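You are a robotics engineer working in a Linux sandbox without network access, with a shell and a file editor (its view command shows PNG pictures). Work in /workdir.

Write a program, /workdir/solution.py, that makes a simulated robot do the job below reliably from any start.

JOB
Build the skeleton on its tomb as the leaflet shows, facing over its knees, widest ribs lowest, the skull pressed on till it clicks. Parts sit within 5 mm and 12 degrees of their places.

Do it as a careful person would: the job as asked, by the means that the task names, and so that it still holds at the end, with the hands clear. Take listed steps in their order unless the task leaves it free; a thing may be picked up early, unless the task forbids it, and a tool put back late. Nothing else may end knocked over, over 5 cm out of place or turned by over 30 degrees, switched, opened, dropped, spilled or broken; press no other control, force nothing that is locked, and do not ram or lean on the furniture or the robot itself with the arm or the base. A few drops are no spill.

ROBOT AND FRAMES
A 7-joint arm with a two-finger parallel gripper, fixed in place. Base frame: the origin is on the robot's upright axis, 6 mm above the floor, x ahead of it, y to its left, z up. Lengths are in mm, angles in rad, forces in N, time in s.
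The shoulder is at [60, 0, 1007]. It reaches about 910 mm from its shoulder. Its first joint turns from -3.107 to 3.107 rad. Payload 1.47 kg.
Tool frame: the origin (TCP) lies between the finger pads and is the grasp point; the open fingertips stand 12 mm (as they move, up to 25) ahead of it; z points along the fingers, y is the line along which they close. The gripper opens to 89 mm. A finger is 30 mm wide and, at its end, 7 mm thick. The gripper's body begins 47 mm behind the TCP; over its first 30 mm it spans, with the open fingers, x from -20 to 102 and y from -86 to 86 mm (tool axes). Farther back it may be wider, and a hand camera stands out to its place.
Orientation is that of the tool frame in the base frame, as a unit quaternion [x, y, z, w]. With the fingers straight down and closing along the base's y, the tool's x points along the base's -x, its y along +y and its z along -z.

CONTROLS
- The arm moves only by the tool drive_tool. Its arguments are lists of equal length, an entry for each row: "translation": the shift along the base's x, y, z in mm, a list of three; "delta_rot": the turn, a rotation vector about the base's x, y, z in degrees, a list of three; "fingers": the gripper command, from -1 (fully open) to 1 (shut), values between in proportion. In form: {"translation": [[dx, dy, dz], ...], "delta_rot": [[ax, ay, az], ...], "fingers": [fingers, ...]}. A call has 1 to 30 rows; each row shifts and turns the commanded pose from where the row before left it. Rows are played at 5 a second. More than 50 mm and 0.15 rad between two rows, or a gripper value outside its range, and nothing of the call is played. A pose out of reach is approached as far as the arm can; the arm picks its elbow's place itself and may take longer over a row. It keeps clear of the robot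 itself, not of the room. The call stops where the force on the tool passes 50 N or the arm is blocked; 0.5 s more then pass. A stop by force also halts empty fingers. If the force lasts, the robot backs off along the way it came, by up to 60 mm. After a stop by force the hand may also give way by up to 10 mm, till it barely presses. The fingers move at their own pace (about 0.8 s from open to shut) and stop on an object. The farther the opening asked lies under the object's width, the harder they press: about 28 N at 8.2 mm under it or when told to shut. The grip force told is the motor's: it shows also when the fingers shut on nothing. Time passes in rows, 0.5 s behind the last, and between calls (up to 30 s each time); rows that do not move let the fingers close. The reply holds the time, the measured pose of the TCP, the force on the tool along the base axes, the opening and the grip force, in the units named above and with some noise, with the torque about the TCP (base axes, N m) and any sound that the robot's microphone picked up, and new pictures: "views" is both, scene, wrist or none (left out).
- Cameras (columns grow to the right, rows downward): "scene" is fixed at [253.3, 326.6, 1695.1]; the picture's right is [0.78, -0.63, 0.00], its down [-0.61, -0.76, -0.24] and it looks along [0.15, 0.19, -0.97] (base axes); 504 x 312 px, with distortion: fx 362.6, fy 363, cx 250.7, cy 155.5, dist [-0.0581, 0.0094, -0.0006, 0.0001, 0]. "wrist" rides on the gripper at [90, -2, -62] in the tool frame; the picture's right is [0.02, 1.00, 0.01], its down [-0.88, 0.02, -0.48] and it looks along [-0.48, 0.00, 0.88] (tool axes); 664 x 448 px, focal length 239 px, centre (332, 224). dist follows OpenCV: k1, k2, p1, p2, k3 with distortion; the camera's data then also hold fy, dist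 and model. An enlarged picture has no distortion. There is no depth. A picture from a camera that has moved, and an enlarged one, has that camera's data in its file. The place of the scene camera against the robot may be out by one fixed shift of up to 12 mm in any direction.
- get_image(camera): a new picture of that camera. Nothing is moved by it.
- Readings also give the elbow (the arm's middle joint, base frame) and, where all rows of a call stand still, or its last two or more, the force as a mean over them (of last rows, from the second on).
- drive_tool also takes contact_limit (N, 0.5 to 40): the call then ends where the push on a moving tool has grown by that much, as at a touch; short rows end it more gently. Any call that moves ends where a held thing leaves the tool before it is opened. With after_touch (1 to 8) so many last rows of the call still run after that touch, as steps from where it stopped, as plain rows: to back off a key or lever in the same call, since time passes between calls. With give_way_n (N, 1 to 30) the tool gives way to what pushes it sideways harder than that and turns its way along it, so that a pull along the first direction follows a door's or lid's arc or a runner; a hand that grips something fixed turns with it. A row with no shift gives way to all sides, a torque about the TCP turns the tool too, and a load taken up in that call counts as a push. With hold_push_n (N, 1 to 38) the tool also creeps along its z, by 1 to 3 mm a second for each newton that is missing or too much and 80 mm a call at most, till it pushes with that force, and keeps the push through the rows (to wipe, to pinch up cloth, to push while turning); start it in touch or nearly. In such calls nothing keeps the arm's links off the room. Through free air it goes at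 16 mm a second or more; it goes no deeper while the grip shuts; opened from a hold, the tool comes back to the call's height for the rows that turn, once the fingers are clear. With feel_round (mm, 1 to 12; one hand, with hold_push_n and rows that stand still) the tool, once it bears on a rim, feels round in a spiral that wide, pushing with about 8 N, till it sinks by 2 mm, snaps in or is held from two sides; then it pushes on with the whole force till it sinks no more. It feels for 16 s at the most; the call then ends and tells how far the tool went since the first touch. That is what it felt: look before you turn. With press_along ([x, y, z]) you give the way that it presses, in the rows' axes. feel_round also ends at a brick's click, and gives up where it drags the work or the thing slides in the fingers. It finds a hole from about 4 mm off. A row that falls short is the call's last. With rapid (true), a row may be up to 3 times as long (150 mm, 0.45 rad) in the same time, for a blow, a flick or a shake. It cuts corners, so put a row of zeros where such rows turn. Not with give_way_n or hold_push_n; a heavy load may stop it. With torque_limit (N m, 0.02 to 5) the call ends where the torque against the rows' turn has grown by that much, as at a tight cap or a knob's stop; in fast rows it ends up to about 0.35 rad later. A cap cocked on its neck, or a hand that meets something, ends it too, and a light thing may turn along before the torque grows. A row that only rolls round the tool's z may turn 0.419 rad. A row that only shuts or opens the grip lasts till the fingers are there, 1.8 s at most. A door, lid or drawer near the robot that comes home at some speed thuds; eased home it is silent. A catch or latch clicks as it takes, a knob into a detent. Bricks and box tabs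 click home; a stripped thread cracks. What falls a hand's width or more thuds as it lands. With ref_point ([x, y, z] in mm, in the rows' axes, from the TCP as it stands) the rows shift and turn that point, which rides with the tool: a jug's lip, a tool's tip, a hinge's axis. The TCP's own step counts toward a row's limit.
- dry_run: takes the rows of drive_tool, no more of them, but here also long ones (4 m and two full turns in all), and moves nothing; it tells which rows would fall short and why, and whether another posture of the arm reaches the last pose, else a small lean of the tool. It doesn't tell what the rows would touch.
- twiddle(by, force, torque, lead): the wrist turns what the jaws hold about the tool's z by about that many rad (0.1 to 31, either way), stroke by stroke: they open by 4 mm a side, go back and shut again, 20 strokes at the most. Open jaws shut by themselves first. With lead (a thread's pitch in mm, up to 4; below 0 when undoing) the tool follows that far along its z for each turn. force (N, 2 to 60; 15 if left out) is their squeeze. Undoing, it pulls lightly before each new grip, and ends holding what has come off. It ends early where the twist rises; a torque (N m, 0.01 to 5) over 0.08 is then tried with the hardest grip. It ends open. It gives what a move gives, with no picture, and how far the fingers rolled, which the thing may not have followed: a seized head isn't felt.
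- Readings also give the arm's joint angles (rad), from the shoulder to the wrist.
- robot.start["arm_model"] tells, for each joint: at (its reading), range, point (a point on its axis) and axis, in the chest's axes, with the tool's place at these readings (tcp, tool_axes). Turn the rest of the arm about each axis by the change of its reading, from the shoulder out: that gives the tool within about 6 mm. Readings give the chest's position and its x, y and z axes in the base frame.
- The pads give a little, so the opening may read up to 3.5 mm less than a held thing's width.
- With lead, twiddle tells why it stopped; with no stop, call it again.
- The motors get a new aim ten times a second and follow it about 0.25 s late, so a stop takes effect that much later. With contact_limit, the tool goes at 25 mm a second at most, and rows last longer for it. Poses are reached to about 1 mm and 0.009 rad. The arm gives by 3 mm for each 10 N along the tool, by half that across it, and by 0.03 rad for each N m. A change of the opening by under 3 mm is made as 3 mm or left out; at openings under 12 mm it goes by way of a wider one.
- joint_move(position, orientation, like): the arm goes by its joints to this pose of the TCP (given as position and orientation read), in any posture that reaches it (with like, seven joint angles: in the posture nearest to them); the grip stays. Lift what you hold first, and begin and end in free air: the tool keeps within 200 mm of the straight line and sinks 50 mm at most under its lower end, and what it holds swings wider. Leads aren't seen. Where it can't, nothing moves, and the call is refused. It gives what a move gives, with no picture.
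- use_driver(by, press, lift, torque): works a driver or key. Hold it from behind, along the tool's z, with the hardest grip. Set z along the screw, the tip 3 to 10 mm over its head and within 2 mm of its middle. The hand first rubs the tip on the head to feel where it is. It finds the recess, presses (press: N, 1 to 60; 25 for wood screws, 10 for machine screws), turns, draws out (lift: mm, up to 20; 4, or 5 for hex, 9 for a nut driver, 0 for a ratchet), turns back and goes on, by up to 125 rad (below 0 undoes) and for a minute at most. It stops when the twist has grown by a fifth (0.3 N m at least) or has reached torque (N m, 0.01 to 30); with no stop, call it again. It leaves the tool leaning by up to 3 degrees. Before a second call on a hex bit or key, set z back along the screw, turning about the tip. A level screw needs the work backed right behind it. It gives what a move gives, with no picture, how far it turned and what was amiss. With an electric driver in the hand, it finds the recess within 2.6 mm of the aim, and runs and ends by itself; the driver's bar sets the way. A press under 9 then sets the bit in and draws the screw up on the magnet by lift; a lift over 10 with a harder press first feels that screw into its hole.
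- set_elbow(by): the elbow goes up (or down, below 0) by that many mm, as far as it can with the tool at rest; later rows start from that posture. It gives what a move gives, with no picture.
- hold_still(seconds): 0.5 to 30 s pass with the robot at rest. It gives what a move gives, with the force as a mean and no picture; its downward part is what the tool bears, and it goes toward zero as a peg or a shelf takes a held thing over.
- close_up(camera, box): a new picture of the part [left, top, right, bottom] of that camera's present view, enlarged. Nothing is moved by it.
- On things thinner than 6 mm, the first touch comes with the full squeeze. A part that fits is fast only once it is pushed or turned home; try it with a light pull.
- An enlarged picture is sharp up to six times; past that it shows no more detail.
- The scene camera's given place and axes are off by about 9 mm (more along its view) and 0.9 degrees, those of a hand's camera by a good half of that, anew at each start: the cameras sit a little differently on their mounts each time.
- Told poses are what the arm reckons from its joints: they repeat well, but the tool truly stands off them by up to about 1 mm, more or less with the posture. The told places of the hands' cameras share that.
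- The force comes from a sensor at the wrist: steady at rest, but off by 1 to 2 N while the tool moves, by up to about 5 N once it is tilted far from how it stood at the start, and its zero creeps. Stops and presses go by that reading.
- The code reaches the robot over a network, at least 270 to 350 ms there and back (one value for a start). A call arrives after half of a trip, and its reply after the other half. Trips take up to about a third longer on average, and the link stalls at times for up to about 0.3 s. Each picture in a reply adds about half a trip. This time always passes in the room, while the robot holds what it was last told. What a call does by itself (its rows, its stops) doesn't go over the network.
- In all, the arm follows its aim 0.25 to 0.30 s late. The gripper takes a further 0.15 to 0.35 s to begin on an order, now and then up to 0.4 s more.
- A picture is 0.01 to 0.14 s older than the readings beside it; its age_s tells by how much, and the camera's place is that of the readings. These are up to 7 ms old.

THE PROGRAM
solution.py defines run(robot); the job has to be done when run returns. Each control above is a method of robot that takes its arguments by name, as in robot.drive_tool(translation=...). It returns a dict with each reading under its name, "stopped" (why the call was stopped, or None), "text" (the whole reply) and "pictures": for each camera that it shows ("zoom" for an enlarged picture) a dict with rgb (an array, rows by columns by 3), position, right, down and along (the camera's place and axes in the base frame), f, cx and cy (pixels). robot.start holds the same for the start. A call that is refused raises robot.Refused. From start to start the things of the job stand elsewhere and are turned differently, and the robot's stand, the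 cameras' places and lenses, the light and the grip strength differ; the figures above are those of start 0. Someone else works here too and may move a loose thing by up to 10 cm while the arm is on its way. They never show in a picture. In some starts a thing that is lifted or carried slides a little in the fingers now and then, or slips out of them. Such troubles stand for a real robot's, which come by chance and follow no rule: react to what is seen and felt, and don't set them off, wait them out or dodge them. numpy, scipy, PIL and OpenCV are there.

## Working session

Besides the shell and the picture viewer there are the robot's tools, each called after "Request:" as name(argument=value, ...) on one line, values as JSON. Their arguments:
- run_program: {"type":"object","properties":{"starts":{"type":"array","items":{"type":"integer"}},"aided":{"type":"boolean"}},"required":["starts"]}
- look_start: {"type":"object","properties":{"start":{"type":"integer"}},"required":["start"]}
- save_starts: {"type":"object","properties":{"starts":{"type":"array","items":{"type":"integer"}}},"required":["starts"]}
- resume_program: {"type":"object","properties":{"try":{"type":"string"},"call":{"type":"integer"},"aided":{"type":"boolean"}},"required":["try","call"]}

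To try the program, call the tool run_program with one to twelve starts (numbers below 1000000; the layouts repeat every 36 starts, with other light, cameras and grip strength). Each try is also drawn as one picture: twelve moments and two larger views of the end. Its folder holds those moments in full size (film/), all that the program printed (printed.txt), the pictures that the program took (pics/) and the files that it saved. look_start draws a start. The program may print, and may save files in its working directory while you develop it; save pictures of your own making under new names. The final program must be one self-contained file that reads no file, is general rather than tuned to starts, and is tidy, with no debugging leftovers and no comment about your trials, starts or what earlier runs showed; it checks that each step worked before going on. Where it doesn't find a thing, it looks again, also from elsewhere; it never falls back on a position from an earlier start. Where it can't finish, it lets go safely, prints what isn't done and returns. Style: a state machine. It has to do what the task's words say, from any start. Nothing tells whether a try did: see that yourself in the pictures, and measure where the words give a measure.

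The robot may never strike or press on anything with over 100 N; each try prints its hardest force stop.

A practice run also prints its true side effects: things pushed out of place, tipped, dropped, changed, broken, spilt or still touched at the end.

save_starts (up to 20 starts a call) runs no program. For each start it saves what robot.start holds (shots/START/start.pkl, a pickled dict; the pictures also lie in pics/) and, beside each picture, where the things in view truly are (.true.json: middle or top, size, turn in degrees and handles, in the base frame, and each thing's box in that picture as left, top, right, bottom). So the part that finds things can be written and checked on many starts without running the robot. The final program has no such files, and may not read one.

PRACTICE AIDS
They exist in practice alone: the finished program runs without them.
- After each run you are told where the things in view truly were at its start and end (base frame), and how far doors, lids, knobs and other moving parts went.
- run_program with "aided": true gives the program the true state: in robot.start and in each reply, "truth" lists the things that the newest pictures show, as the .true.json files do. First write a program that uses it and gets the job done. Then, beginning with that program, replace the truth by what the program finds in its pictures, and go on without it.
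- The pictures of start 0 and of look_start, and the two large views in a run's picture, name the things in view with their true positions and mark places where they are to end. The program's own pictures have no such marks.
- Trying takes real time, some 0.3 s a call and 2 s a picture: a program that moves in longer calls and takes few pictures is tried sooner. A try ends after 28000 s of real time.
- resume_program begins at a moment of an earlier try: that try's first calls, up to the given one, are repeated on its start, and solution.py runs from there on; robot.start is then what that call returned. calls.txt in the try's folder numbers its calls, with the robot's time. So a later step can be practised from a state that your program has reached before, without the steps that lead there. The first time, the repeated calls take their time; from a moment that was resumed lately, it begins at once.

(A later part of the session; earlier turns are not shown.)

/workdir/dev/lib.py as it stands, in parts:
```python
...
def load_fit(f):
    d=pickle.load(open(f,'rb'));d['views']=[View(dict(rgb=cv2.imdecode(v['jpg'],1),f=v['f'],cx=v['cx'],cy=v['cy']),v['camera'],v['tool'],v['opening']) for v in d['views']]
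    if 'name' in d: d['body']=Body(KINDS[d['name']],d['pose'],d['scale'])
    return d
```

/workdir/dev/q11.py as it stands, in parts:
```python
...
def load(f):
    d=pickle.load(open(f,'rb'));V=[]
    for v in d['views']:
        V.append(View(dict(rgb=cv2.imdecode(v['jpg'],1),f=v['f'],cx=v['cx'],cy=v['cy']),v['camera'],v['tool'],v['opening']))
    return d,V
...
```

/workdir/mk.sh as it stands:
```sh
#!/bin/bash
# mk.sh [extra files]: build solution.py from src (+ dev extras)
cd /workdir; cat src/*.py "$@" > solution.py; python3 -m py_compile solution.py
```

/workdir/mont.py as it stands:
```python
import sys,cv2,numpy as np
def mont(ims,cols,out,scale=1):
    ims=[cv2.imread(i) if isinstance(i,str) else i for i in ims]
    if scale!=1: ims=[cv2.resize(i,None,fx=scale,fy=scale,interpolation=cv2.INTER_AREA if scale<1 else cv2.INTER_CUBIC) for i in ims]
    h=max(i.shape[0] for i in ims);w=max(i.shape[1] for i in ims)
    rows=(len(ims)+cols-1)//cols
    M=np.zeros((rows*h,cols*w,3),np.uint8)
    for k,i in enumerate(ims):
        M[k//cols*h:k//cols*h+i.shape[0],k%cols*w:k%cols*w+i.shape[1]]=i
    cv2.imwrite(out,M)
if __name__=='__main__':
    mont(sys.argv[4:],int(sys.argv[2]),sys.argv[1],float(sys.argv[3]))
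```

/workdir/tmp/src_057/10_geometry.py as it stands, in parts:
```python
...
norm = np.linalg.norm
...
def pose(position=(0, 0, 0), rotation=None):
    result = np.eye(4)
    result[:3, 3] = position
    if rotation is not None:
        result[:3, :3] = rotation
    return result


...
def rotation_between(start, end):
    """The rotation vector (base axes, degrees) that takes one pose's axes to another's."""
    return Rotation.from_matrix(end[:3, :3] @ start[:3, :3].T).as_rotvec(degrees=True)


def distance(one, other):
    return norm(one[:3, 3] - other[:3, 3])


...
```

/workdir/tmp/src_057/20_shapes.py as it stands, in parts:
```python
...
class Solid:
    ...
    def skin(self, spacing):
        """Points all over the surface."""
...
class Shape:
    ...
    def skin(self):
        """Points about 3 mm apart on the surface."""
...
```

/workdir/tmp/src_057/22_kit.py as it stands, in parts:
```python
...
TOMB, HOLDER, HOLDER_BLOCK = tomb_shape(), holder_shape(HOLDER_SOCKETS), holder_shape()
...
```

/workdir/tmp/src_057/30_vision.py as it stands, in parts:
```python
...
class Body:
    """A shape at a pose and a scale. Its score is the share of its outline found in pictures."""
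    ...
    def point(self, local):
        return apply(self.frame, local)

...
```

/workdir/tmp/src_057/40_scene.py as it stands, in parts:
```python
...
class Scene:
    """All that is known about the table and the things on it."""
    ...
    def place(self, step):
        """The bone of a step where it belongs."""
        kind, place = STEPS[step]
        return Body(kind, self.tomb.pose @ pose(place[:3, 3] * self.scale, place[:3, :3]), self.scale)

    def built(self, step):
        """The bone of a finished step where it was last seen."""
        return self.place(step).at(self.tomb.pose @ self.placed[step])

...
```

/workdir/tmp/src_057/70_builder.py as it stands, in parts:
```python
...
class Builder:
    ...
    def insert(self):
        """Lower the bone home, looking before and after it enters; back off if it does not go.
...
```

Request:
run_program(starts=[200,204,205,206,207,208,209,210,211,212,213,214])

```text
start 200: the program ran to its end; ended at 927 s after 450 calls; force stops 0; side effects: none; picture: runs/059_start200/film.png
truly, at the start (base frame, mm): stone tomb middle [455.0, 433.0, 828.0], turned -107.0 degrees; pelvis middle [481.0, 146.0, 755.0], turned -111.0 degrees; vertebra middle [331.0, 374.0, 751.0], turned -76.0 degrees; vertebra middle [561.0, 302.0, 751.0], turned 81.0 degrees; wide rib ring middle [680.0, 360.0, 752.0], turned 79.0 degrees; middle rib ring middle [527.0, 507.0, 752.0], turned 106.0 degrees; narrow rib ring middle [288.0, 456.0, 752.0], turned -144.0 degrees; shoulder bone middle [506.0, 245.0, 752.0], turned -179.0 degrees; skeleton leg middle [380.0, 553.0, 787.0], turned -43.0 degrees; skeleton arm middle [442.0, 593.0, 834.0], turned -43.0 degrees; skeleton leg middle [413.0, 523.0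, 787.0], turned -43.0 degrees; skeleton arm middle [470.0, 623.0, 834.0], turned -43.0 degrees; skull middle [264.0, 551.0, 767.0], turned -147.0 degrees; limb holder middle [445.0, 590.0, 778.0], turned -43.0 degrees; skeleton leaflet middle [712.0, 606.0, 888.0], turned -56.0 degrees
truly, at the end (base frame, mm): stone tomb middle [455.0, 433.0, 828.0], turned -107.0 degrees; pelvis middle [468.0, 430.0, 820.0], turned 73.0 degrees; vertebra middle [468.0, 430.0, 834.0], turned -107.0 degrees; wide rib ring middle [455.0, 434.0, 856.0], turned -107.0 degrees; middle rib ring middle [456.0, 433.0, 869.0], turned -107.0 degrees; narrow rib ring middle [458.0, 433.0, 882.0], turned -107.0 degrees; shoulder bone middle [468.0, 430.0, 894.0], turned 73.0 degrees; skeleton leg middle [419.0, 465.0, 787.0], turned -107.0 degrees; skeleton arm middle [483.0, 479.0, 924.0], turned 73.0 degrees; skeleton leg middle [408.0, 427.0, 787.0], turned -107.0 degrees; skeleton arm middle [453.0, 380.0, 924.0], turned -107.0 degrees; skull middle [465.0, 430.0, 923.0], turned -107.0 degrees; battery candle middle [257.0, 766.0, 781.0], turned 84.0 degrees; pumpkin knob middle [298.0, 720.0, 760.0], turned 106.0 degrees; limb holder middle [445.0, 590.0, 778.0], turned -43.0 degrees; lantern roof middle [404.0, 803.0, 777.0], turned -74.0 degrees
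All bones are on the tomb and the skull has clicked.

start 204: the program ran to its end; ended at 1031 s after 517 calls; force stops 0; side effects: none; picture: runs/059_start204/film.png
truly, at the start (base frame, mm): stone tomb middle [405.0, 517.0, 834.0], turned 25.0 degrees; pelvis middle [386.0, 408.0, 757.0], turned -26.0 degrees; vertebra middle [549.0, 309.0, 753.0], turned -64.0 degrees; vertebra middle [299.0, 449.0, 753.0], turned 47.0 degrees; wide rib ring middle [470.0, 343.0, 754.0], turned 156.0 degrees; middle rib ring middle [519.0, 421.0, 754.0], turned 143.0 degrees; narrow rib ring middle [460.0, 243.0, 754.0], turned -158.0 degrees; shoulder bone middle [638.0, 468.0, 754.0], turned 160.0 degrees; skeleton leg middle [221.0, 573.0, 791.0], turned -32.0 degrees; skeleton arm middle [278.0, 626.0, 841.0], turned -32.0 degrees; skeleton leg middle [260.0, 548.0, 791.0], turned -32.0 degrees; skeleton arm middle [300.0, 662.0, 841.0], turned -32.0 degrees; skull middle [513.0, 632.0, 770.0], turned -120.0 degrees; limb holder middle [281.0, 624.0, 782.0], turned -32.0 degrees
truly, at the end (base frame, mm): stone tomb middle [405.0, 517.0, 834.0], turned 26.0 degrees; pelvis middle [399.0, 529.0, 825.0], turned -155.0 degrees; vertebra middle [399.0, 529.0, 840.0], turned 25.0 degrees; wide rib ring middle [405.0, 517.0, 863.0], turned 26.0 degrees; middle rib ring middle [405.0, 518.0, 877.0], turned 26.0 degrees; narrow rib ring middle [404.0, 519.0, 890.0], turned 26.0 degrees; shoulder bone middle [399.0, 530.0, 903.0], turned -156.0 degrees; skeleton leg middle [406.0, 467.0, 791.0], turned 26.0 degrees; skeleton arm middle [449.0, 552.0, 934.0], turned 24.0 degrees; skeleton leg middle [443.0, 485.0, 791.0], turned 26.0 degrees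; skeleton arm middle [349.0, 507.0, 935.0], turned -156.0 degrees; skull middle [400.0, 527.0, 933.0], turned 26.0 degrees; skeleton leaflet middle [691.0, 700.0, 891.0], turned -51.0 degrees
GRIP: the fingers did not close on the vertebra
All bones are on the tomb and the skull has clicked.

start 205: the program ran to its end; ended at 2159 s after 1092 calls; force stops 0; side effects: none; picture: runs/059_start205/film.png
truly, at the start (base frame, mm): stone tomb middle [505.0, 499.0, 826.0], turned -159.0 degrees; pelvis middle [535.0, 262.0, 746.0], turned 84.0 degrees; vertebra middle [433.0, 408.0, 742.0], turned 162.0 degrees; vertebra middle [224.0, 425.0, 742.0], turned -108.0 degrees; wide rib ring middle [333.0, 459.0, 743.0], turned -117.0 degrees; middle rib ring middle [425.0, 320.0, 743.0], turned -119.0 degrees; narrow rib ring middle [496.0, 383.0, 743.0], turned 37.0 degrees; shoulder bone middle [647.0, 419.0, 743.0], turned -57.0 degrees; skeleton leg middle [220.0, 547.0, 781.0], turned -69.0 degrees; skeleton arm middle [300.0, 557.0, 833.0], turned -69.0 degrees; skeleton leg middle [238.0, 502.0, 781.0], turned -69.0 degrees; skeleton arm middle [341.0, 573.0, 833.0], turned -69.0 degrees; skull middle [288.0, 352.0, 760.0], turned 4.0 degrees; limb holder middle [301.0, 553.0, 772.0], turned -69.0 degrees
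truly, at the end (base frame, mm): stone tomb middle [505.0, 499.0, 826.0], turned -159.0 degrees; pelvis middle [510.0, 485.0, 817.0], turned -160.0 degrees; vertebra middle [511.0, 485.0, 843.0], turned 21.0 degrees; vertebra middle [510.0, 486.0, 832.0], turned 114.0 degrees; wide rib ring middle [506.0, 499.0, 856.0], turned -159.0 degrees; middle rib ring middle [506.0, 498.0, 870.0], turned -159.0 degrees; narrow rib ring middle [506.0, 497.0, 884.0], turned -159.0 degrees; shoulder bone middle [511.0, 485.0, 898.0], turned 20.0 degrees; skeleton leg middle [469.0, 536.0, 781.0], turned -159.0 degrees; skeleton arm middle [300.0, 556.0, 833.0], turned -68.0 degrees; skeleton leg middle [508.0, 550.0, 781.0], turned -159.0 degrees; skeleton arm middle [341.0, 573.0, 833.0], turned -68.0 degrees; battery candle middle [234.0, 788.0, 771.0], turned 148.0 degrees; pumpkin knob middle [276.0, 729.0, 750.0], turned 153.0 degrees; limb holder middle [301.0, 552.0, 772.0], turned -68.0 degrees; lantern roof middle [400.0, 824.0, 766.0], turned -58.0 degrees
CARRY: the bone has slipped out
CHOOSE: no skull is found
CHOOSE: no skull is found
CHOOSE: no skull is found
CHOOSE: no skull is found
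Not done: skull, arm, arm, the skull's click

start 206: the program ran to its end; ended at 1823 s after 938 calls; force stops 0; side effects: none; picture: runs/059_start206/film.png
truly, at the start (base frame, mm): stone tomb middle [372.0, 284.0, 839.0], turned 30.0 degrees; pelvis middle [191.0, 319.0, 755.0], turned 79.0 degrees; vertebra middle [553.0, 349.0, 750.0], turned 92.0 degrees; vertebra middle [325.0, 138.0, 750.0], turned -165.0 degrees; wide rib ring middle [484.0, 238.0, 751.0], turned -169.0 degrees; middle rib ring middle [476.0, 444.0, 751.0], turned -48.0 degrees; narrow rib ring middle [614.0, 354.0, 751.0], turned 41.0 degrees; shoulder bone middle [374.0, 158.0, 751.0], turned 154.0 degrees; skeleton leg middle [291.0, 428.0, 791.0], turned -37.0 degrees; skeleton arm middle [357.0, 481.0, 846.0], turned -37.0 degrees; skeleton leg middle [331.0, 397.0, 792.0], turned -37.0 degrees; skeleton arm middle [386.0, 518.0, 846.0], turned -37.0 degrees; skull middle [152.0, 493.0, 768.0], turned -100.0 degrees
truly, at the end (base frame, mm): stone tomb middle [372.0, 284.0, 839.0], turned 30.0 degrees; pelvis middle [365.0, 296.0, 829.0], turned 30.0 degrees; vertebra middle [364.0, 296.0, 846.0], turned 120.0 degrees; vertebra middle [364.0, 296.0, 857.0], turned 29.0 degrees; wide rib ring middle [372.0, 284.0, 870.0], turned 30.0 degrees; middle rib ring middle [371.0, 285.0, 885.0], turned 30.0 degrees; narrow rib ring middle [371.0, 286.0, 900.0], turned 30.0 degrees; shoulder bone middle [364.0, 297.0, 915.0], turned 29.0 degrees; skeleton leg middle [377.0, 229.0, 792.0], turned 30.0 degrees; skeleton arm middle [312.0, 271.0, 950.0], turned -156.0 degrees; skeleton leg middle [416.0, 251.0, 791.0], turned 30.0 degrees; skeleton arm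 middle [416.0, 326.0, 949.0], turned 29.0 degrees; skull middle [366.0, 294.0, 948.0], turned 30.0 degrees; limb holder middle [360.0, 478.0, 781.0], turned -37.0 degrees; pumpkin knob middle [187.0, 621.0, 758.0], turned 117.0 degrees; battery candle middle [153.0, 671.0, 778.0], turned 179.0 degrees
CARRY: the bone has slipped out
AIM: the skull is not seen well in the fingers
CARRY: the bone has slipped out
CARRY: the bone has slipped out
All bones are on the tomb and the skull has clicked.

start 207: the program ran to its end; ended at 927 s after 461 calls; force stops 0; side effects: none; picture: runs/059_start207/film.png
truly, at the start (base frame, mm): stone tomb middle [334.0, 387.0, 840.0], turned -41.0 degrees; pelvis middle [375.0, 201.0, 756.0], turned 126.0 degrees; vertebra middle [494.0, 475.0, 751.0], turned -95.0 degrees; vertebra middle [139.0, 392.0, 751.0], turned -169.0 degrees; wide rib ring middle [307.0, 277.0, 753.0], turned 15.0 degrees; middle rib ring middle [460.0, 298.0, 753.0], turned -103.0 degrees; narrow rib ring middle [63.0, 626.0, 753.0], turned -10.0 degrees; shoulder bone middle [420.0, 519.0, 752.0], turned 54.0 degrees; skeleton leg middle [159.0, 531.0, 793.0], turned -38.0 degrees; skeleton arm middle [226.0, 583.0, 847.0], turned -38.0 degrees; skeleton leg middle [199.0, 500.0, 793.0], turned -38.0 degrees; skeleton arm middle [254.0, 620.0, 847.0], turned -38.0 degrees; skull middle [103.0, 437.0, 770.0], turned 155.0 degrees; limb holder middle [229.0, 580.0, 783.0], turned -38.0 degrees; pumpkin knob middle [99.0, 727.0, 760.0], turned 136.0 degrees
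truly, at the end (base frame, mm): stone tomb middle [334.0, 387.0, 840.0], turned -41.0 degrees; pelvis middle [343.0, 398.0, 830.0], turned -41.0 degrees; vertebra middle [343.0, 398.0, 858.0], turned 139.0 degrees; vertebra middle [344.0, 398.0, 846.0], turned -130.0 degrees; wide rib ring middle [334.0, 387.0, 871.0], turned -41.0 degrees; middle rib ring middle [334.0, 388.0, 886.0], turned -41.0 degrees; narrow rib ring middle [336.0, 390.0, 901.0], turned -41.0 degrees; shoulder bone middle [344.0, 399.0, 915.0], turned -41.0 degrees; skeleton leg middle [284.0, 364.0, 793.0], turned -41.0 degrees; skeleton arm middle [389.0, 360.0, 949.0], turned -41.0 degrees; skeleton leg middle [318.0, 335.0, 793.0], turned -41.0 degrees; skeleton arm middle [299.0, 437.0, 949.0], turned 139.0 degrees; skull middle [341.0, 396.0, 948.0], turned -41.0 degrees; skeleton leaflet middle [528.0, 680.0, 869.0], turned -54.0 degrees; limb holder middle [229.0, 580.0, 783.0], turned -37.0 degrees; lantern roof middle [217.0, 823.0, 777.0], turned -16.0 degrees
All bones are on the tomb and the skull has clicked.

start 208: the program ran to its end; ended at 837 s after 416 calls; force stops 0; side effects: none; picture: runs/059_start208/film.png
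truly, at the start (base frame, mm): stone tomb middle [402.0, 283.0, 819.0], turned -57.0 degrees; pelvis middle [293.0, 250.0, 744.0], turned -58.0 degrees; vertebra middle [550.0, 254.0, 740.0], turned -69.0 degrees; vertebra middle [267.0, 355.0, 740.0], turned 41.0 degrees; wide rib ring middle [404.0, 111.0, 741.0], turned -35.0 degrees; middle rib ring middle [470.0, 473.0, 741.0], turned 33.0 degrees; narrow rib ring middle [133.0, 413.0, 741.0], turned -152.0 degrees; shoulder bone middle [208.0, 321.0, 741.0], turned 132.0 degrees; skeleton leg middle [251.0, 495.0, 777.0], turned -46.0 degrees; skeleton arm middle [317.0, 532.0, 825.0], turned -46.0 degrees; skeleton leg middle [282.0, 462.0, 777.0], turned -46.0 degrees; skeleton arm middle [347.0, 560.0, 825.0], turned -46.0 degrees; skull middle [202.0, 568.0, 756.0], turned -45.0 degrees; skeleton leaflet middle [623.0, 545.0, 865.0], turned -47.0 degrees; limb holder middle [319.0, 529.0, 768.0], turned -46.0 degrees
truly, at the end (base frame, mm): stone tomb middle [402.0, 283.0, 819.0], turned -57.0 degrees; pelvis middle [414.0, 290.0, 810.0], turned 123.0 degrees; vertebra middle [413.0, 291.0, 825.0], turned -57.0 degrees; vertebra middle [414.0, 291.0, 835.0], turned -57.0 degrees; wide rib ring middle [402.0, 283.0, 847.0], turned -57.0 degrees; middle rib ring middle [403.0, 284.0, 860.0], turned -57.0 degrees; narrow rib ring middle [405.0, 285.0, 873.0], turned -57.0 degrees; shoulder bone middle [414.0, 290.0, 886.0], turned -57.0 degrees; skeleton leg middle [354.0, 276.0, 777.0], turned -57.0 degrees; skeleton arm middle [385.0, 334.0, 917.0], turned 123.0 degrees; skeleton leg middle [376.0, 242.0, 777.0], turned -57.0 degrees; skeleton arm middle [442.0, 246.0, 917.0], turned -57.0 degrees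; skull middle [411.0, 289.0, 915.0], turned -57.0 degrees; limb holder middle [319.0, 529.0, 768.0], turned -47.0 degrees; pumpkin knob middle [263.0, 611.0, 750.0], turned 102.0 degrees; battery candle middle [173.0, 663.0, 772.0], turned 81.0 degrees
All bones are on the tomb and the skull has clicked.

start 209: the program ran to its end; ended at 909 s after 455 calls; force stops 0; side effects: none; picture: runs/059_start209/film.png
truly, at the start (base frame, mm): stone tomb middle [368.0, 369.0, 831.0], turned -25.0 degrees; pelvis middle [486.0, 383.0, 756.0], turned 92.0 degrees; vertebra middle [417.0, 242.0, 752.0], turned 91.0 degrees; vertebra middle [75.0, 415.0, 752.0], turned -8.0 degrees; wide rib ring middle [362.0, 203.0, 753.0], turned 169.0 degrees; middle rib ring middle [274.0, 333.0, 753.0], turned -28.0 degrees; narrow rib ring middle [166.0, 375.0, 753.0], turned -169.0 degrees; shoulder bone middle [341.0, 257.0, 753.0], turned -130.0 degrees; skeleton leg middle [176.0, 557.0, 789.0], turned -54.0 degrees; skeleton arm middle [246.0, 584.0, 837.0], turned -54.0 degrees; skeleton leg middle [203.0, 520.0, 789.0], turned -54.0 degrees; skeleton arm middle [279.0, 609.0, 837.0], turned -54.0 degrees; skull middle [367.0, 534.0, 768.0], turned -28.0 degrees; limb holder middle [248.0, 581.0, 780.0], turned -54.0 degrees
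truly, at the end (base frame, mm): stone tomb middle [369.0, 369.0, 831.0], turned -25.0 degrees; pelvis middle [374.0, 381.0, 822.0], turned -25.0 degrees; vertebra middle [374.0, 381.0, 847.0], turned 66.0 degrees; vertebra middle [374.0, 381.0, 837.0], turned -114.0 degrees; wide rib ring middle [369.0, 369.0, 859.0], turned -24.0 degrees; middle rib ring middle [369.0, 370.0, 872.0], turned -24.0 degrees; narrow rib ring middle [370.0, 371.0, 885.0], turned -24.0 degrees; shoulder bone middle [374.0, 381.0, 898.0], turned 155.0 degrees; skeleton leg middle [332.0, 337.0, 789.0], turned -25.0 degrees; skeleton arm middle [422.0, 359.0, 928.0], turned -25.0 degrees; skeleton leg middle [368.0, 321.0, 789.0], turned -25.0 degrees; skeleton arm middle [326.0, 403.0, 928.0], turned 155.0 degrees; skull middle [373.0, 379.0, 927.0], turned -25.0 degrees
All bones are on the tomb and the skull has clicked.

start 210: the program ran to its end; ended at 882 s after 428 calls; force stops 0; side effects: none; picture: runs/059_start210/film.png
truly, at the start (base frame, mm): stone tomb middle [358.0, 464.0, 837.0], turned -113.0 degrees; pelvis middle [367.0, 294.0, 756.0], turned -63.0 degrees; vertebra middle [482.0, 513.0, 751.0], turned 158.0 degrees; vertebra middle [137.0, 544.0, 751.0], turned -126.0 degrees; wide rib ring middle [277.0, 345.0, 753.0], turned 118.0 degrees; middle rib ring middle [421.0, 393.0, 753.0], turned 120.0 degrees; narrow rib ring middle [454.0, 450.0, 753.0], turned -123.0 degrees; shoulder bone middle [527.0, 430.0, 752.0], turned -122.0 degrees; skeleton leg middle [215.0, 566.0, 791.0], turned -29.0 degrees; skeleton arm middle [271.0, 626.0, 843.0], turned -29.0 degrees; skeleton leg middle [258.0, 543.0, 791.0], turned -29.0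 degrees; skeleton arm middle [292.0, 665.0, 843.0], turned -29.0 degrees; skull middle [154.0, 450.0, 769.0], turned 95.0 degrees
truly, at the end (base frame, mm): stone tomb middle [358.0, 464.0, 837.0], turned -113.0 degrees; pelvis middle [371.0, 458.0, 827.0], turned 68.0 degrees; vertebra middle [371.0, 458.0, 843.0], turned 68.0 degrees; wide rib ring middle [358.0, 464.0, 867.0], turned -113.0 degrees; middle rib ring middle [359.0, 463.0, 881.0], turned -113.0 degrees; narrow rib ring middle [360.0, 463.0, 896.0], turned -113.0 degrees; shoulder bone middle [371.0, 458.0, 909.0], turned -113.0 degrees; skeleton leg middle [322.0, 502.0, 791.0], turned -113.0 degrees; skeleton arm middle [393.0, 511.0, 942.0], turned 67.0 degrees; skeleton leg middle [305.0, 463.0, 791.0], turned -113.0 degrees; skeleton arm middle [349.0, 405.0, 942.0], turned -113.0 degrees; skull middle [368.0, 459.0, 941.0], turned -112.0 degrees; limb holder middle [274.0, 623.0, 781.0], turned -28.0 degrees; pumpkin knob middle [163.0, 738.0, 760.0], turned 130.0 degrees; battery candle middle [77.0, 844.0, 781.0], turned 125.0 degrees; skeleton leaflet middle [524.0, 727.0, 889.0], turned -40.0 degrees
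All bones are on the tomb and the skull has clicked.

start 211: the program ran to its end; ended at 848 s after 425 calls; force stops 0; side effects: none; picture: runs/059_start211/film.png
truly, at the start (base frame, mm): stone tomb middle [436.0, 394.0, 829.0], turned 16.0 degrees; pelvis middle [324.0, 324.0, 754.0], turned 118.0 degrees; vertebra middle [373.0, 275.0, 750.0], turned 143.0 degrees; vertebra middle [596.0, 327.0, 750.0], turned -45.0 degrees; wide rib ring middle [370.0, 610.0, 751.0], turned -54.0 degrees; middle rib ring middle [475.0, 168.0, 751.0], turned 149.0 degrees; narrow rib ring middle [486.0, 514.0, 751.0], turned 142.0 degrees; shoulder bone middle [588.0, 394.0, 751.0], turned 20.0 degrees; skeleton leg middle [278.0, 465.0, 787.0], turned -39.0 degrees; skeleton arm middle [339.0, 509.0, 835.0], turned -39.0 degrees; skeleton leg middle [313.0, 436.0, 787.0], turned -39.0 degrees; skeleton arm middle [365.0, 541.0, 835.0], turned -39.0 degrees; skull middle [529.0, 312.0, 766.0], turned 46.0 degrees
truly, at the end (base frame, mm): stone tomb middle [436.0, 394.0, 829.0], turned 16.0 degrees; pelvis middle [432.0, 407.0, 820.0], turned -165.0 degrees; vertebra middle [432.0, 407.0, 845.0], turned -162.0 degrees; vertebra middle [432.0, 407.0, 835.0], turned -74.0 degrees; wide rib ring middle [436.0, 394.0, 857.0], turned 16.0 degrees; middle rib ring middle [435.0, 396.0, 870.0], turned 16.0 degrees; narrow rib ring middle [435.0, 397.0, 883.0], turned 16.0 degrees; shoulder bone middle [432.0, 407.0, 896.0], turned 15.0 degrees; skeleton leg middle [429.0, 346.0, 787.0], turned 16.0 degrees; skeleton arm middle [483.0, 420.0, 926.0], turned 15.0 degrees; skeleton leg middle [467.0, 357.0, 787.0], turned 16.0 degrees; skeleton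 arm middle [381.0, 393.0, 926.0], turned -165.0 degrees; skull middle [433.0, 404.0, 925.0], turned 17.0 degrees
All bones are on the tomb and the skull has clicked.

start 212: the program ran to its end; ended at 1096 s after 544 calls; force stops 0; side effects: none; picture: runs/059_start212/film.png
truly, at the start (base frame, mm): stone tomb middle [398.0, 485.0, 831.0], turned -119.0 degrees; pelvis middle [546.0, 543.0, 748.0], turned -48.0 degrees; vertebra middle [608.0, 496.0, 743.0], turned 54.0 degrees; vertebra middle [525.0, 450.0, 743.0], turned 66.0 degrees; wide rib ring middle [552.0, 386.0, 745.0], turned -110.0 degrees; middle rib ring middle [443.0, 310.0, 745.0], turned 64.0 degrees; narrow rib ring middle [484.0, 384.0, 745.0], turned 74.0 degrees; shoulder bone middle [466.0, 609.0, 744.0], turned 100.0 degrees; skeleton leg middle [244.0, 530.0, 784.0], turned -33.0 degrees; skeleton arm middle [305.0, 586.0, 837.0], turned -33.0 degrees; skeleton leg middle [286.0, 503.0, 784.0], turned -33.0 degrees; skeleton arm middle [330.0, 625.0, 837.0], turned -33.0 degrees; skull middle [358.0, 354.0, 761.0], turned -153.0 degrees
truly, at the end (base frame, mm): stone tomb middle [417.0, 465.0, 831.0], turned -120.0 degrees; pelvis middle [430.0, 458.0, 821.0], turned 60.0 degrees; vertebra middle [430.0, 458.0, 837.0], turned -119.0 degrees; wide rib ring middle [418.0, 465.0, 861.0], turned -120.0 degrees; middle rib ring middle [419.0, 465.0, 876.0], turned -120.0 degrees; narrow rib ring middle [420.0, 464.0, 891.0], turned -120.0 degrees; shoulder bone middle [430.0, 458.0, 905.0], turned 60.0 degrees; skeleton leg middle [364.0, 471.0, 784.0], turned -120.0 degrees; skeleton arm middle [401.0, 407.0, 938.0], turned -120.0 degrees; skeleton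 leg middle [385.0, 509.0, 784.0], turned -120.0 degrees; skeleton arm middle [459.0, 509.0, 938.0], turned 60.0 degrees; skull middle [427.0, 459.0, 937.0], turned -120.0 degrees; limb holder middle [307.0, 584.0, 774.0], turned -33.0 degrees; pumpkin knob middle [219.0, 725.0, 753.0], turned -174.0 degrees; battery candle middle [138.0, 750.0, 776.0], turned 144.0 degrees; lantern roof middle [341.0, 830.0, 771.0], turned -90.0 degrees
APPROACH: the pelvis is no longer as it was
All bones are on the tomb and the skull has clicked.

start 213: the program ran to its end; ended at 1063 s after 496 calls; force stops 0; side effects: none; picture: runs/059_start213/film.png
truly, at the start (base frame, mm): stone tomb middle [470.0, 407.0, 839.0], turned 149.0 degrees; pelvis middle [453.0, 277.0, 759.0], turned 30.0 degrees; vertebra middle [273.0, 534.0, 755.0], turned -23.0 degrees; vertebra middle [510.0, 177.0, 755.0], turned -123.0 degrees; wide rib ring middle [509.0, 528.0, 756.0], turned -84.0 degrees; middle rib ring middle [584.0, 332.0, 756.0], turned -103.0 degrees; narrow rib ring middle [620.0, 267.0, 756.0], turned 136.0 degrees; shoulder bone middle [713.0, 369.0, 756.0], turned 78.0 degrees; skeleton leg middle [354.0, 565.0, 794.0], turned -29.0 degrees; skeleton arm middle [410.0, 623.0, 845.0], turned -29.0 degrees; skeleton leg middle [396.0, 542.0, 794.0], turned -29.0 degrees; skeleton arm middle [431.0, 661.0, 845.0], turned -29.0 degrees; skull middle [585.0, 472.0, 772.0], turned -54.0 degrees
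truly, at the end (base frame, mm): stone tomb middle [470.0, 407.0, 839.0], turned 149.0 degrees; pelvis middle [463.0, 395.0, 830.0], turned 149.0 degrees; vertebra middle [463.0, 395.0, 845.0], turned 59.0 degrees; wide rib ring middle [470.0, 407.0, 868.0], turned 149.0 degrees; middle rib ring middle [469.0, 406.0, 882.0], turned 149.0 degrees; narrow rib ring middle [469.0, 404.0, 896.0], turned 149.0 degrees; shoulder bone middle [463.0, 395.0, 910.0], turned 150.0 degrees; skeleton leg middle [512.0, 437.0, 794.0], turned 149.0 degrees; skeleton arm middle [414.0, 423.0, 942.0], turned 150.0 degrees; skeleton leg middle [476.0, 458.0, 794.0], turned 149.0 degrees; skeleton arm middle [511.0, 367.0, 942.0], turned -30.0 degrees; skull middle [464.0, 397.0, 941.0], turned 149.0 degrees
APPROACH: the wide rib ring is no longer as it was
All bones are on the tomb and the skull has clicked.

start 214: the program ran to its end; ended at 931 s after 441 calls; force stops 0; side effects: none; picture: runs/059_start214/film.png
truly, at the start (base frame, mm): stone tomb middle [289.0, 450.0, 831.0], turned -51.0 degrees; pelvis middle [397.0, 396.0, 754.0], turned 78.0 degrees; vertebra middle [463.0, 380.0, 749.0], turned 83.0 degrees; vertebra middle [211.0, 323.0, 749.0], turned 97.0 degrees; wide rib ring middle [384.0, 200.0, 751.0], turned -134.0 degrees; middle rib ring middle [266.0, 353.0, 751.0], turned 74.0 degrees; narrow rib ring middle [377.0, 563.0, 751.0], turned 176.0 degrees; shoulder bone middle [412.0, 276.0, 750.0], turned 141.0 degrees; skeleton leg middle [162.0, 538.0, 788.0], turned -48.0 degrees; skeleton arm middle [231.0, 573.0, 837.0], turned -48.0 degrees; skeleton leg middle [193.0, 503.0, 788.0], turned -48.0 degrees; skeleton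 arm middle [263.0, 602.0, 837.0], turned -48.0 degrees; skull middle [137.0, 621.0, 767.0], turned 175.0 degrees
truly, at the end (base frame, mm): stone tomb middle [289.0, 450.0, 831.0], turned -51.0 degrees; pelvis middle [299.0, 459.0, 822.0], turned 130.0 degrees; vertebra middle [300.0, 459.0, 848.0], turned -49.0 degrees; vertebra middle [299.0, 458.0, 837.0], turned -52.0 degrees; wide rib ring middle [289.0, 450.0, 860.0], turned -51.0 degrees; middle rib ring middle [290.0, 451.0, 874.0], turned -51.0 degrees; narrow rib ring middle [291.0, 452.0, 887.0], turned -51.0 degrees; shoulder bone middle [300.0, 459.0, 901.0], turned -50.0 degrees; skeleton leg middle [240.0, 437.0, 788.0], turned -51.0 degrees; skeleton arm middle [265.0, 501.0, 932.0], turned 130.0 degrees; skeleton leg middle [266.0, 405.0, 788.0], turned -51.0 degrees; skeleton arm middle [334.0, 417.0, 932.0], turned -50.0 degrees; skull middle [297.0, 457.0, 931.0], turned -52.0 degrees; skeleton leaflet middle [541.0, 686.0, 877.0], turned -52.0 degrees; limb holder middle [234.0, 571.0, 778.0], turned -48.0 degrees
All bones are on the tomb and the skull has clicked.
```

```bash
cd /workdir; n=$(grep -n "CHOOSE step 9" runs/059_start205/log.txt | head -1 | cut -d: -f1); sed -n "$n,+17p" runs/059_start205/log.txt | cut -c1-200; sed -n "$n,\$p" runs/059_start205/log.txt | grep "spot\|!!" | cut -c1-75 | awk '{printf "%s;", $0}' | sed 's/  */ /g' | cut -c1-2600; echo; echo ----; n=$(grep -n "CHOOSE step 10" runs/059_start206/log.txt | head -1 | cut -d: -f1); sed -n "$n,\$p" runs/059_start206/log.txt | grep "plan\|!!\|RELEASE\|INSPECT\|spot" | cut -c1-160
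```

```text
[804s c405] CHOOSE step 9
   plan skull w 40.2 mid [0.  0.  9.9] lean 0/0 sw 0.0/0.0 aside 29 to 9 cost 0.69 x [ 0. -1.  0.]
[804s c405] APPROACH step 9
     travel [509. 484. 973.] -> [288. 352. 829.] lean 0 (0.0,) want [ 1.    0.06  0.    2.41 -0.    0.67  2.5 ] got [ 1.03  0.06 -0.03  2.42  0.    0.67  2.49] c408
   fit#129 measure_loose skull 0.91 d [ 0.5 -0.2 -0.1] r [ 0.   0.  -0.1] 
[811s c409] GRIP step 9
   drive True err [0.1 0.  0. ] F [ 0.6 -0.2 -0.1] op 51.1
   drive True err [0.1 0.  0.2] F [ 0.6 -0.3 -0.1] op 40.6
[820s c412] CARRY step 9
   STOP stopped in row 12: the held thing left the tool; the commanded pose is now the measured one
   KEY c418 heard : thud, thud
   KEY c418 stopped in row 12 : the held thing left the tool; the commanded pose is now the measured one
   drive False err [-74.3 -34.9   0.2] F [ 0.5 -0.4 -0.3] op 0.4
     travel [289. 351. 794.] -> [519. 461. 965.] lean 0 (0.0,) want [ 0.79  0.67  0.    1.1   0.    1.37 -1.14] got [ 0.79  0.36  0.05  1.58 -0.01  1.21 -1.08] c418
  !! Setback('the bone has slipped out')
[834s c418] RECOVER step 9
   KEY c419 heard : thud
   drive True err [0. 0. 0.] F [ 0.4 -0.7 -0.1] op 0.0
 !! Setback('the bone has slipped out'); spot [581.8 223.6 736.2] skull 0.20 [586.4 215.3 751.4] yaw -87 lean 82; spot [689.8 311.6 736.2] skull 0.11 [704.1 293. 736.4] yaw 51 lean 0; spot [625.8 259.6 736.2] skull 0.06 [624. 225.7 736.3] yaw 116 lean 0; spot [729.8 343.6 736.2] skull 0.00 [735. 309.8 736.3] yaw -140 lean 0; spot [537.8 187.6 736.2] skull 0.00 [565.7 182.9 736.3] yaw -75 lean 0; spot [457.8 535.6 806.5] skull 0.00 [495.3 571.9 806.5] yaw -30 lean 0; spot [489.8 479.6 806.5] skull 0.00 [516. 480.7 806.5] yaw 170 lean 0; spot [489.8 551.6 806.5] skull 0.00 [455.7 546.1 806.5] yaw 155 lean 0;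 spot [469.8 507.6 806.5] skull 0.00 [494. 481.3 806.5] yaw 105 lean 0; !! Setback('no skull is found'); spot [469.8 135.6 736.2] skull 0.00 [469.4 109.2 736.3] yaw -45 lean 0; spot [581.8 227.6 736.2] skull 0.14 [588. 214.1 740.8] yaw -64 lean 53; spot [233.8 787.6 736.2] skull 0.24 [233.3 788. 736.2] yaw 24 lean 0; spot [665.8 295.6 736.2] skull 0.06 [647.6 254.6 736.2] yaw 117 lean 0; spot [605.8 247.6 736.2] skull 0.15 [601. 197.5 757.1] yaw 93 lean 100; spot [549.8 463.6 806.5] skull 0.00 [514.7 482.1 806.5] yaw 155 lean 0; spot [549.8 551.6 806.5] skull 0.10 [603. 583.4 828.5] yaw 115 lean 105; spot [453.8 535.6 806.5] skull 0.00 [493.5 565.3 806.5] yaw -70 lean 0; spot [485.8 483.6 806.5] skull 0.00 [498.5 480.1 806.5] yaw 120 lean 0; spot [489.8 551.6 806.5] skull 0.00 [454.5 547.8 806.5] yaw 165 lean 0; !! Setback('no skull is found'); spot [705.8 447.6 736.2] skull 0.24 [730.8 458.2 754.4] yaw 88 lean 93; spot [233.8 787.6 736.2] skull 0.24 [234.1 788. 736.3] yaw -24 lean 0; spot [649.8 279.6 736.2] skull 0.08 [639.4 240.5 736.3] yaw 149 lean 0; spot [561.8 207.6 736.2] skull 0.00 [599.3 175.3 736.3] yaw -150 lean 0; spot [601.8 239.6 736.2] skull 0.08 [606.9 213.3 736.3] yaw 154 lean 0; spot [237.8 563.6 806.5] skull 0.00 [281.8 570. 806.5] yaw -85 lean 0; spot [457.8 535.6 806.5] skull 0.00 [494.9 572.5 806.5] yaw -55 lean 0; spot [497.8 471.6 806.5] skull 0.00 [507.4 478.1 806.5] yaw -135 lean 0; spot [493.8 551.6 806.5] skull 0.00 [454.7 547.1 806.5] yaw 155 lean 0; !! Setback('no skull is found'); spot [769.8 375.6 736.2] skull 0.09 [726.9 414.1 736.3] yaw 130 lean 0; spot [233.8 787.6 736.2] skull 0.30 [230.9 774.8 742.6] yaw -162 lean 26; spot [685.8 307.6 736.2] skull 0.09 [654.4 290.1 766.7] yaw -28 lean 108; spot [625.8 259.6 736.2] skull 0.06 [624.5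 226.3 736.3] yaw 120 lean 0; spot [601.8 239.6 736.2] skull 0.14 [596.5 230.7 747.5] yaw -91 lean 74; spot [457.8 535.6 806.5] skull 0.00 [495.5 565.3 806.5] yaw -70 lean 0; spot [489.8 

----
   plan arm w 10.8 mid [ 0.   0.  16.9] lean 13/10 sw 0.0/1.1 aside 15 to 10 cost 2.67 x [-1.   0.   0.2]
[1122s c548] RELEASE step 10
   plan arm w 10.8 mid [ 0.   0.  10.9] lean 3/1 sw 0.0/0.0 aside 15 to 11 cost 0.70 x [-1. -0.  0.]
  !! Setback('the bone has slipped out')
   spot [442.3 412.2 743.1] arm 0.92 [380.1 412.  751.5] yaw -53 lean 90
   spot [446.3 412.2 743.1] arm 0.89 [380.1 410.8 751.3] yaw -53 lean 90
   spot [550.3 352.2 743.1] arm 0.73 [484.7 349.5 751.7] yaw -53 lean 90
   plan arm w 13.4 mid [ 0.  0. 20.] lean 0/0 sw 0.7/0.0 aside 15 to None cost 18.63 x [ 0.2 -0.   1. ]
  !! Setback('the bone has slipped out')
   spot [550.3 344.2 743.1] arm 0.84 [489.1 320.7 751.3] yaw -35 lean 90
   plan arm w 13.4 mid [-9.   0.  22.1] lean 15/15 sw 0.7/0.0 aside 15 to None cost 20.45 x [ 0.2 -0.3  0.9]
   plan arm w 13.1 mid [12.   0.  20.9] lean 39/50 sw 0.7/0.0 aside 48 to 11 cost 11.53 x [0.2 0.6 0.8]
[1792s c921] RELEASE step 11
[1797s c924] INSPECT step 12
```

```bash
cd /workdir && ls runs/059_start205/film; python3 - <<'E'
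import sys;sys.path.insert(0,'dev')
from lib import *
V=load_fit('/workdir/runs/059_start205/round4.pkl')['views']
cv2.imwrite('tmp/a.jpg',np.vstack([np.hstack([V[i].rgb[:,:,::-1] for i in r]) for r in ((1,5),(6,7))]))
E
```

```text
00_0s.png
01_46s.png
02_95s.png
03_203s.png
04_321s.png
05_504s.png
06_707s.png
07_872s.png
08_1083s.png
09_1489s.png
10_1838s.png
11_2159s.png
```

View /workdir/tmp/a.jpg

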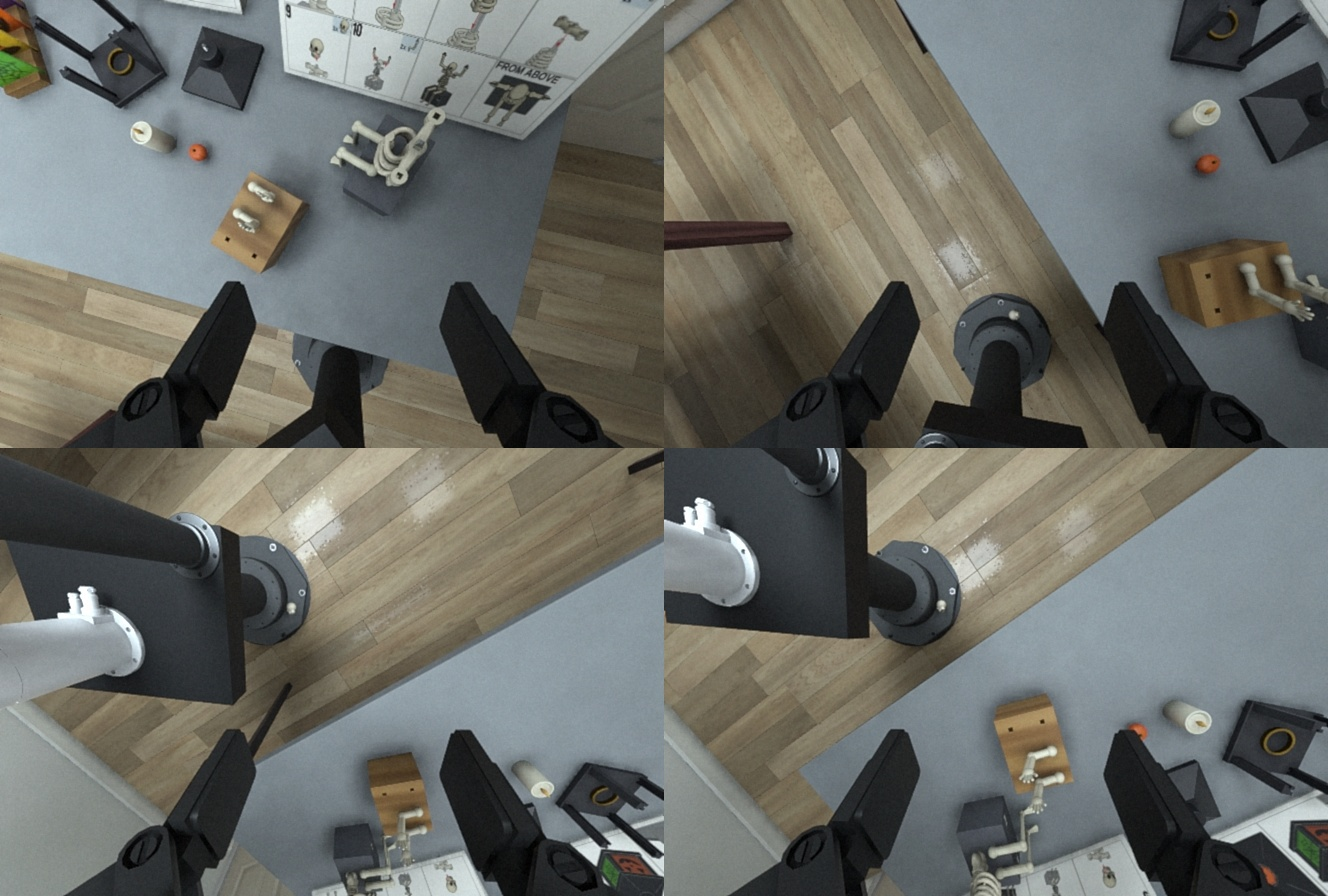

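```bash
cd /workdir && grep -n "def middle" -B1 -A4 src/*.py; cat > dev/r3.py <<'E'
from p1 import *
rows=[]
for d in sorted(glob.glob('/workdir/runs/0[45]*/')):
    F=sorted(glob.glob(d+'s[01]*.pkl'))
    if not F: continue
    x=pickle.load(open(F[-1],'rb'));S=Scene(x['middle']);S.tomb=Body(TOMB,*x['tomb'][1:]);S.placed=x['placed']
    for s in S.placed:
        a,b=S.built(s),S.place(s)
        if a.shape.pegged:
            c=(a.shape.skin().min(0)+a.shape.skin().max(0))/2
            rows.append((round(float(norm(a.middle-b.middle)),1),round(float(norm(a.point(c)-b.point(c))),1),round(float(distance(a.pose,b.pose)),1),(rotation_between(b.pose,a.pose)@b.pose[:3,:3]).round().tolist(),s,d[14:-1]))
rows.sort(reverse=True);print(len(rows),np.percentile([r[0] for r in rows],(10,50,90,99)))
for r in rows[:14]: print(r)
E
cd dev; python3 r3.py
```

```text
src/30_vision.py-105-    @property
src/30_vision.py:106:    def middle(self):
src/30_vision.py-107-        return self.point(self.shape.skin().mean(0))
src/30_vision.py-108-
src/30_vision.py-109-    def at(self, new_pose):
src/30_vision.py-110-        return Body(self.shape, new_pose, self.scale, self.score)
395 [1.2 1.7 4.7 5.7]
(5.8, 5.8, 1.6, [1.0, 7.0, 0.0], 10, '054_start145')
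(5.7, 5.7, 2.4, [-0.0, 6.0, -0.0], 11, '053_start110')
(5.7, 5.7, 1.9, [-0.0, 6.0, -0.0], 11, '057_start187')
(5.7, 5.7, 1.9, [0.0, 6.0, 0.0], 10, '054_start151')
(5.7, 5.7, 1.8, [0.0, 7.0, 0.0], 10, '049_start62')
(5.7, 5.6, 1.9, [0.0, 7.0, 0.0], 10, '052_start110')
(5.6, 5.6, 1.6, [-1.0, 6.0, -0.0], 11, '051_start118')
(5.5, 5.6, 1.5, [-1.0, 6.0, 0.0], 11, '057_start190')
(5.5, 5.5, 2.0, [-1.0, 6.0, -0.0], 11, '042_start89')
(5.5, 5.5, 1.8, [1.0, 6.0, 0.0], 10, '051_start126')
(5.5, 5.5, 1.8, [-1.0, 6.0, -0.0], 11, '059_start210')
(5.4, 5.5, 1.5, [2.0, 6.0, -0.0], 10, '056_start181')
(5.2, 5.2, 1.6, [-0.0, 6.0, 0.0], 11, '059_start212')
(5.2, 5.2, 1.5, [-0.0, 7.0, 0.0], 11, '057_start181')
```

```bash
cd /workdir && grep -h "TIGHT\|out of reach\|STOP" runs/059*/log.txt | cut -c1-110 | sed 's/row [0-9]*/row/' | sort | uniq -c | sort -rn | head -12; rm -rf tmp/src_059; cp -r src tmp/src_059; ./mk.sh && wc -l solution.py && awk 'length>120' solution.py; grep -n -i "open(\|pickle\|imwrite\|imread\|truth\|debug\|trial\|start [0-9]" solution.py; tail -3 solution.py; md5sum solution.py; grep -n "def room_below" -A26 solution.py
```

```text
      4    STOP stopped in row: the held thing left the tool; the commanded pose is now the measured one
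      1    TIGHT route [np.float64(15.6), 16.2, np.float64(1.8)] True
      1    TIGHT route [5.6, np.float64(19.5), np.float64(19.5)] True
      1    TIGHT route [5.2, 17.2, np.float64(15.8)] True
2415 solution.py

def run(robot):
    Builder(robot).run()
e6d04c045077a5c2da44a097e5035658  solution.py
1549:    def room_below(self, tool, joints, floor, openings, load):
1550-        """How far a loaded hand can sink from a pose toward a floor and keep well clear of everything."""
1551-        depths = np.linspace(0, tool[2, 3] - floor, int(abs(tool[2, 3] - floor) / 13) + 2).clip(0)
1552-        for depth, deeper in zip(depths, depths[1:]):
1553-            joints = self.model.follow(raised(tool, -deeper), joints)
1554-            if (joints is None or joints[5] < 0.3 or self.forearm_gap(joints) < 10
1555-                    or self.clearance(raised(tool, -deeper), (0, *openings), load) < WELL_CLEAR):
1556-                return depth
1557-        return depths[-1]
1558-
1559-    def keep_low(self, up, across, down, openings, load):
1560-        """Lower a way where there is room, so that a bone has not far to fall. Slanting ramps stay as they are."""
1561-        floor = min(up.tools[0][2, 3], down.tools[0][2, 3])
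1562-        depths = [self.room_below(*step, floor, openings, load) for step in zip(across.tools, across.joints)]
1563-        depths = ndimage.minimum_filter(ndimage.grey_opening(depths, 3), 3)
1564-        for end, ramp in ((0, up), (-1, down)):
1565-            x, y, rise = (ramp.tools[-1] - ramp.tools[-2])[:3, 3]
1566-            if rise > -1:
1567-                depths[end] = min(depths[end], rise) if np.hypot(x, y) < 1 else 0
1568-            ramp.tools[-1] = raised(ramp.tools[-1], -depths[end])
1569-        across.tools = [raised(tool, -depth) for tool, depth in zip(across.tools, depths)]
1570-        for tool, joints in zip(across.tools, across.joints):
1571-            if (lowered := self.model.follow(tool, joints)) is not None:
1572-                joints[:] = lowered
1573-
1574-    def route(self, start, joints, end, swivel, openings, load):
1575-        """The lowest clear way from pose to pose, while the fingers go from the first opening to the second.
```

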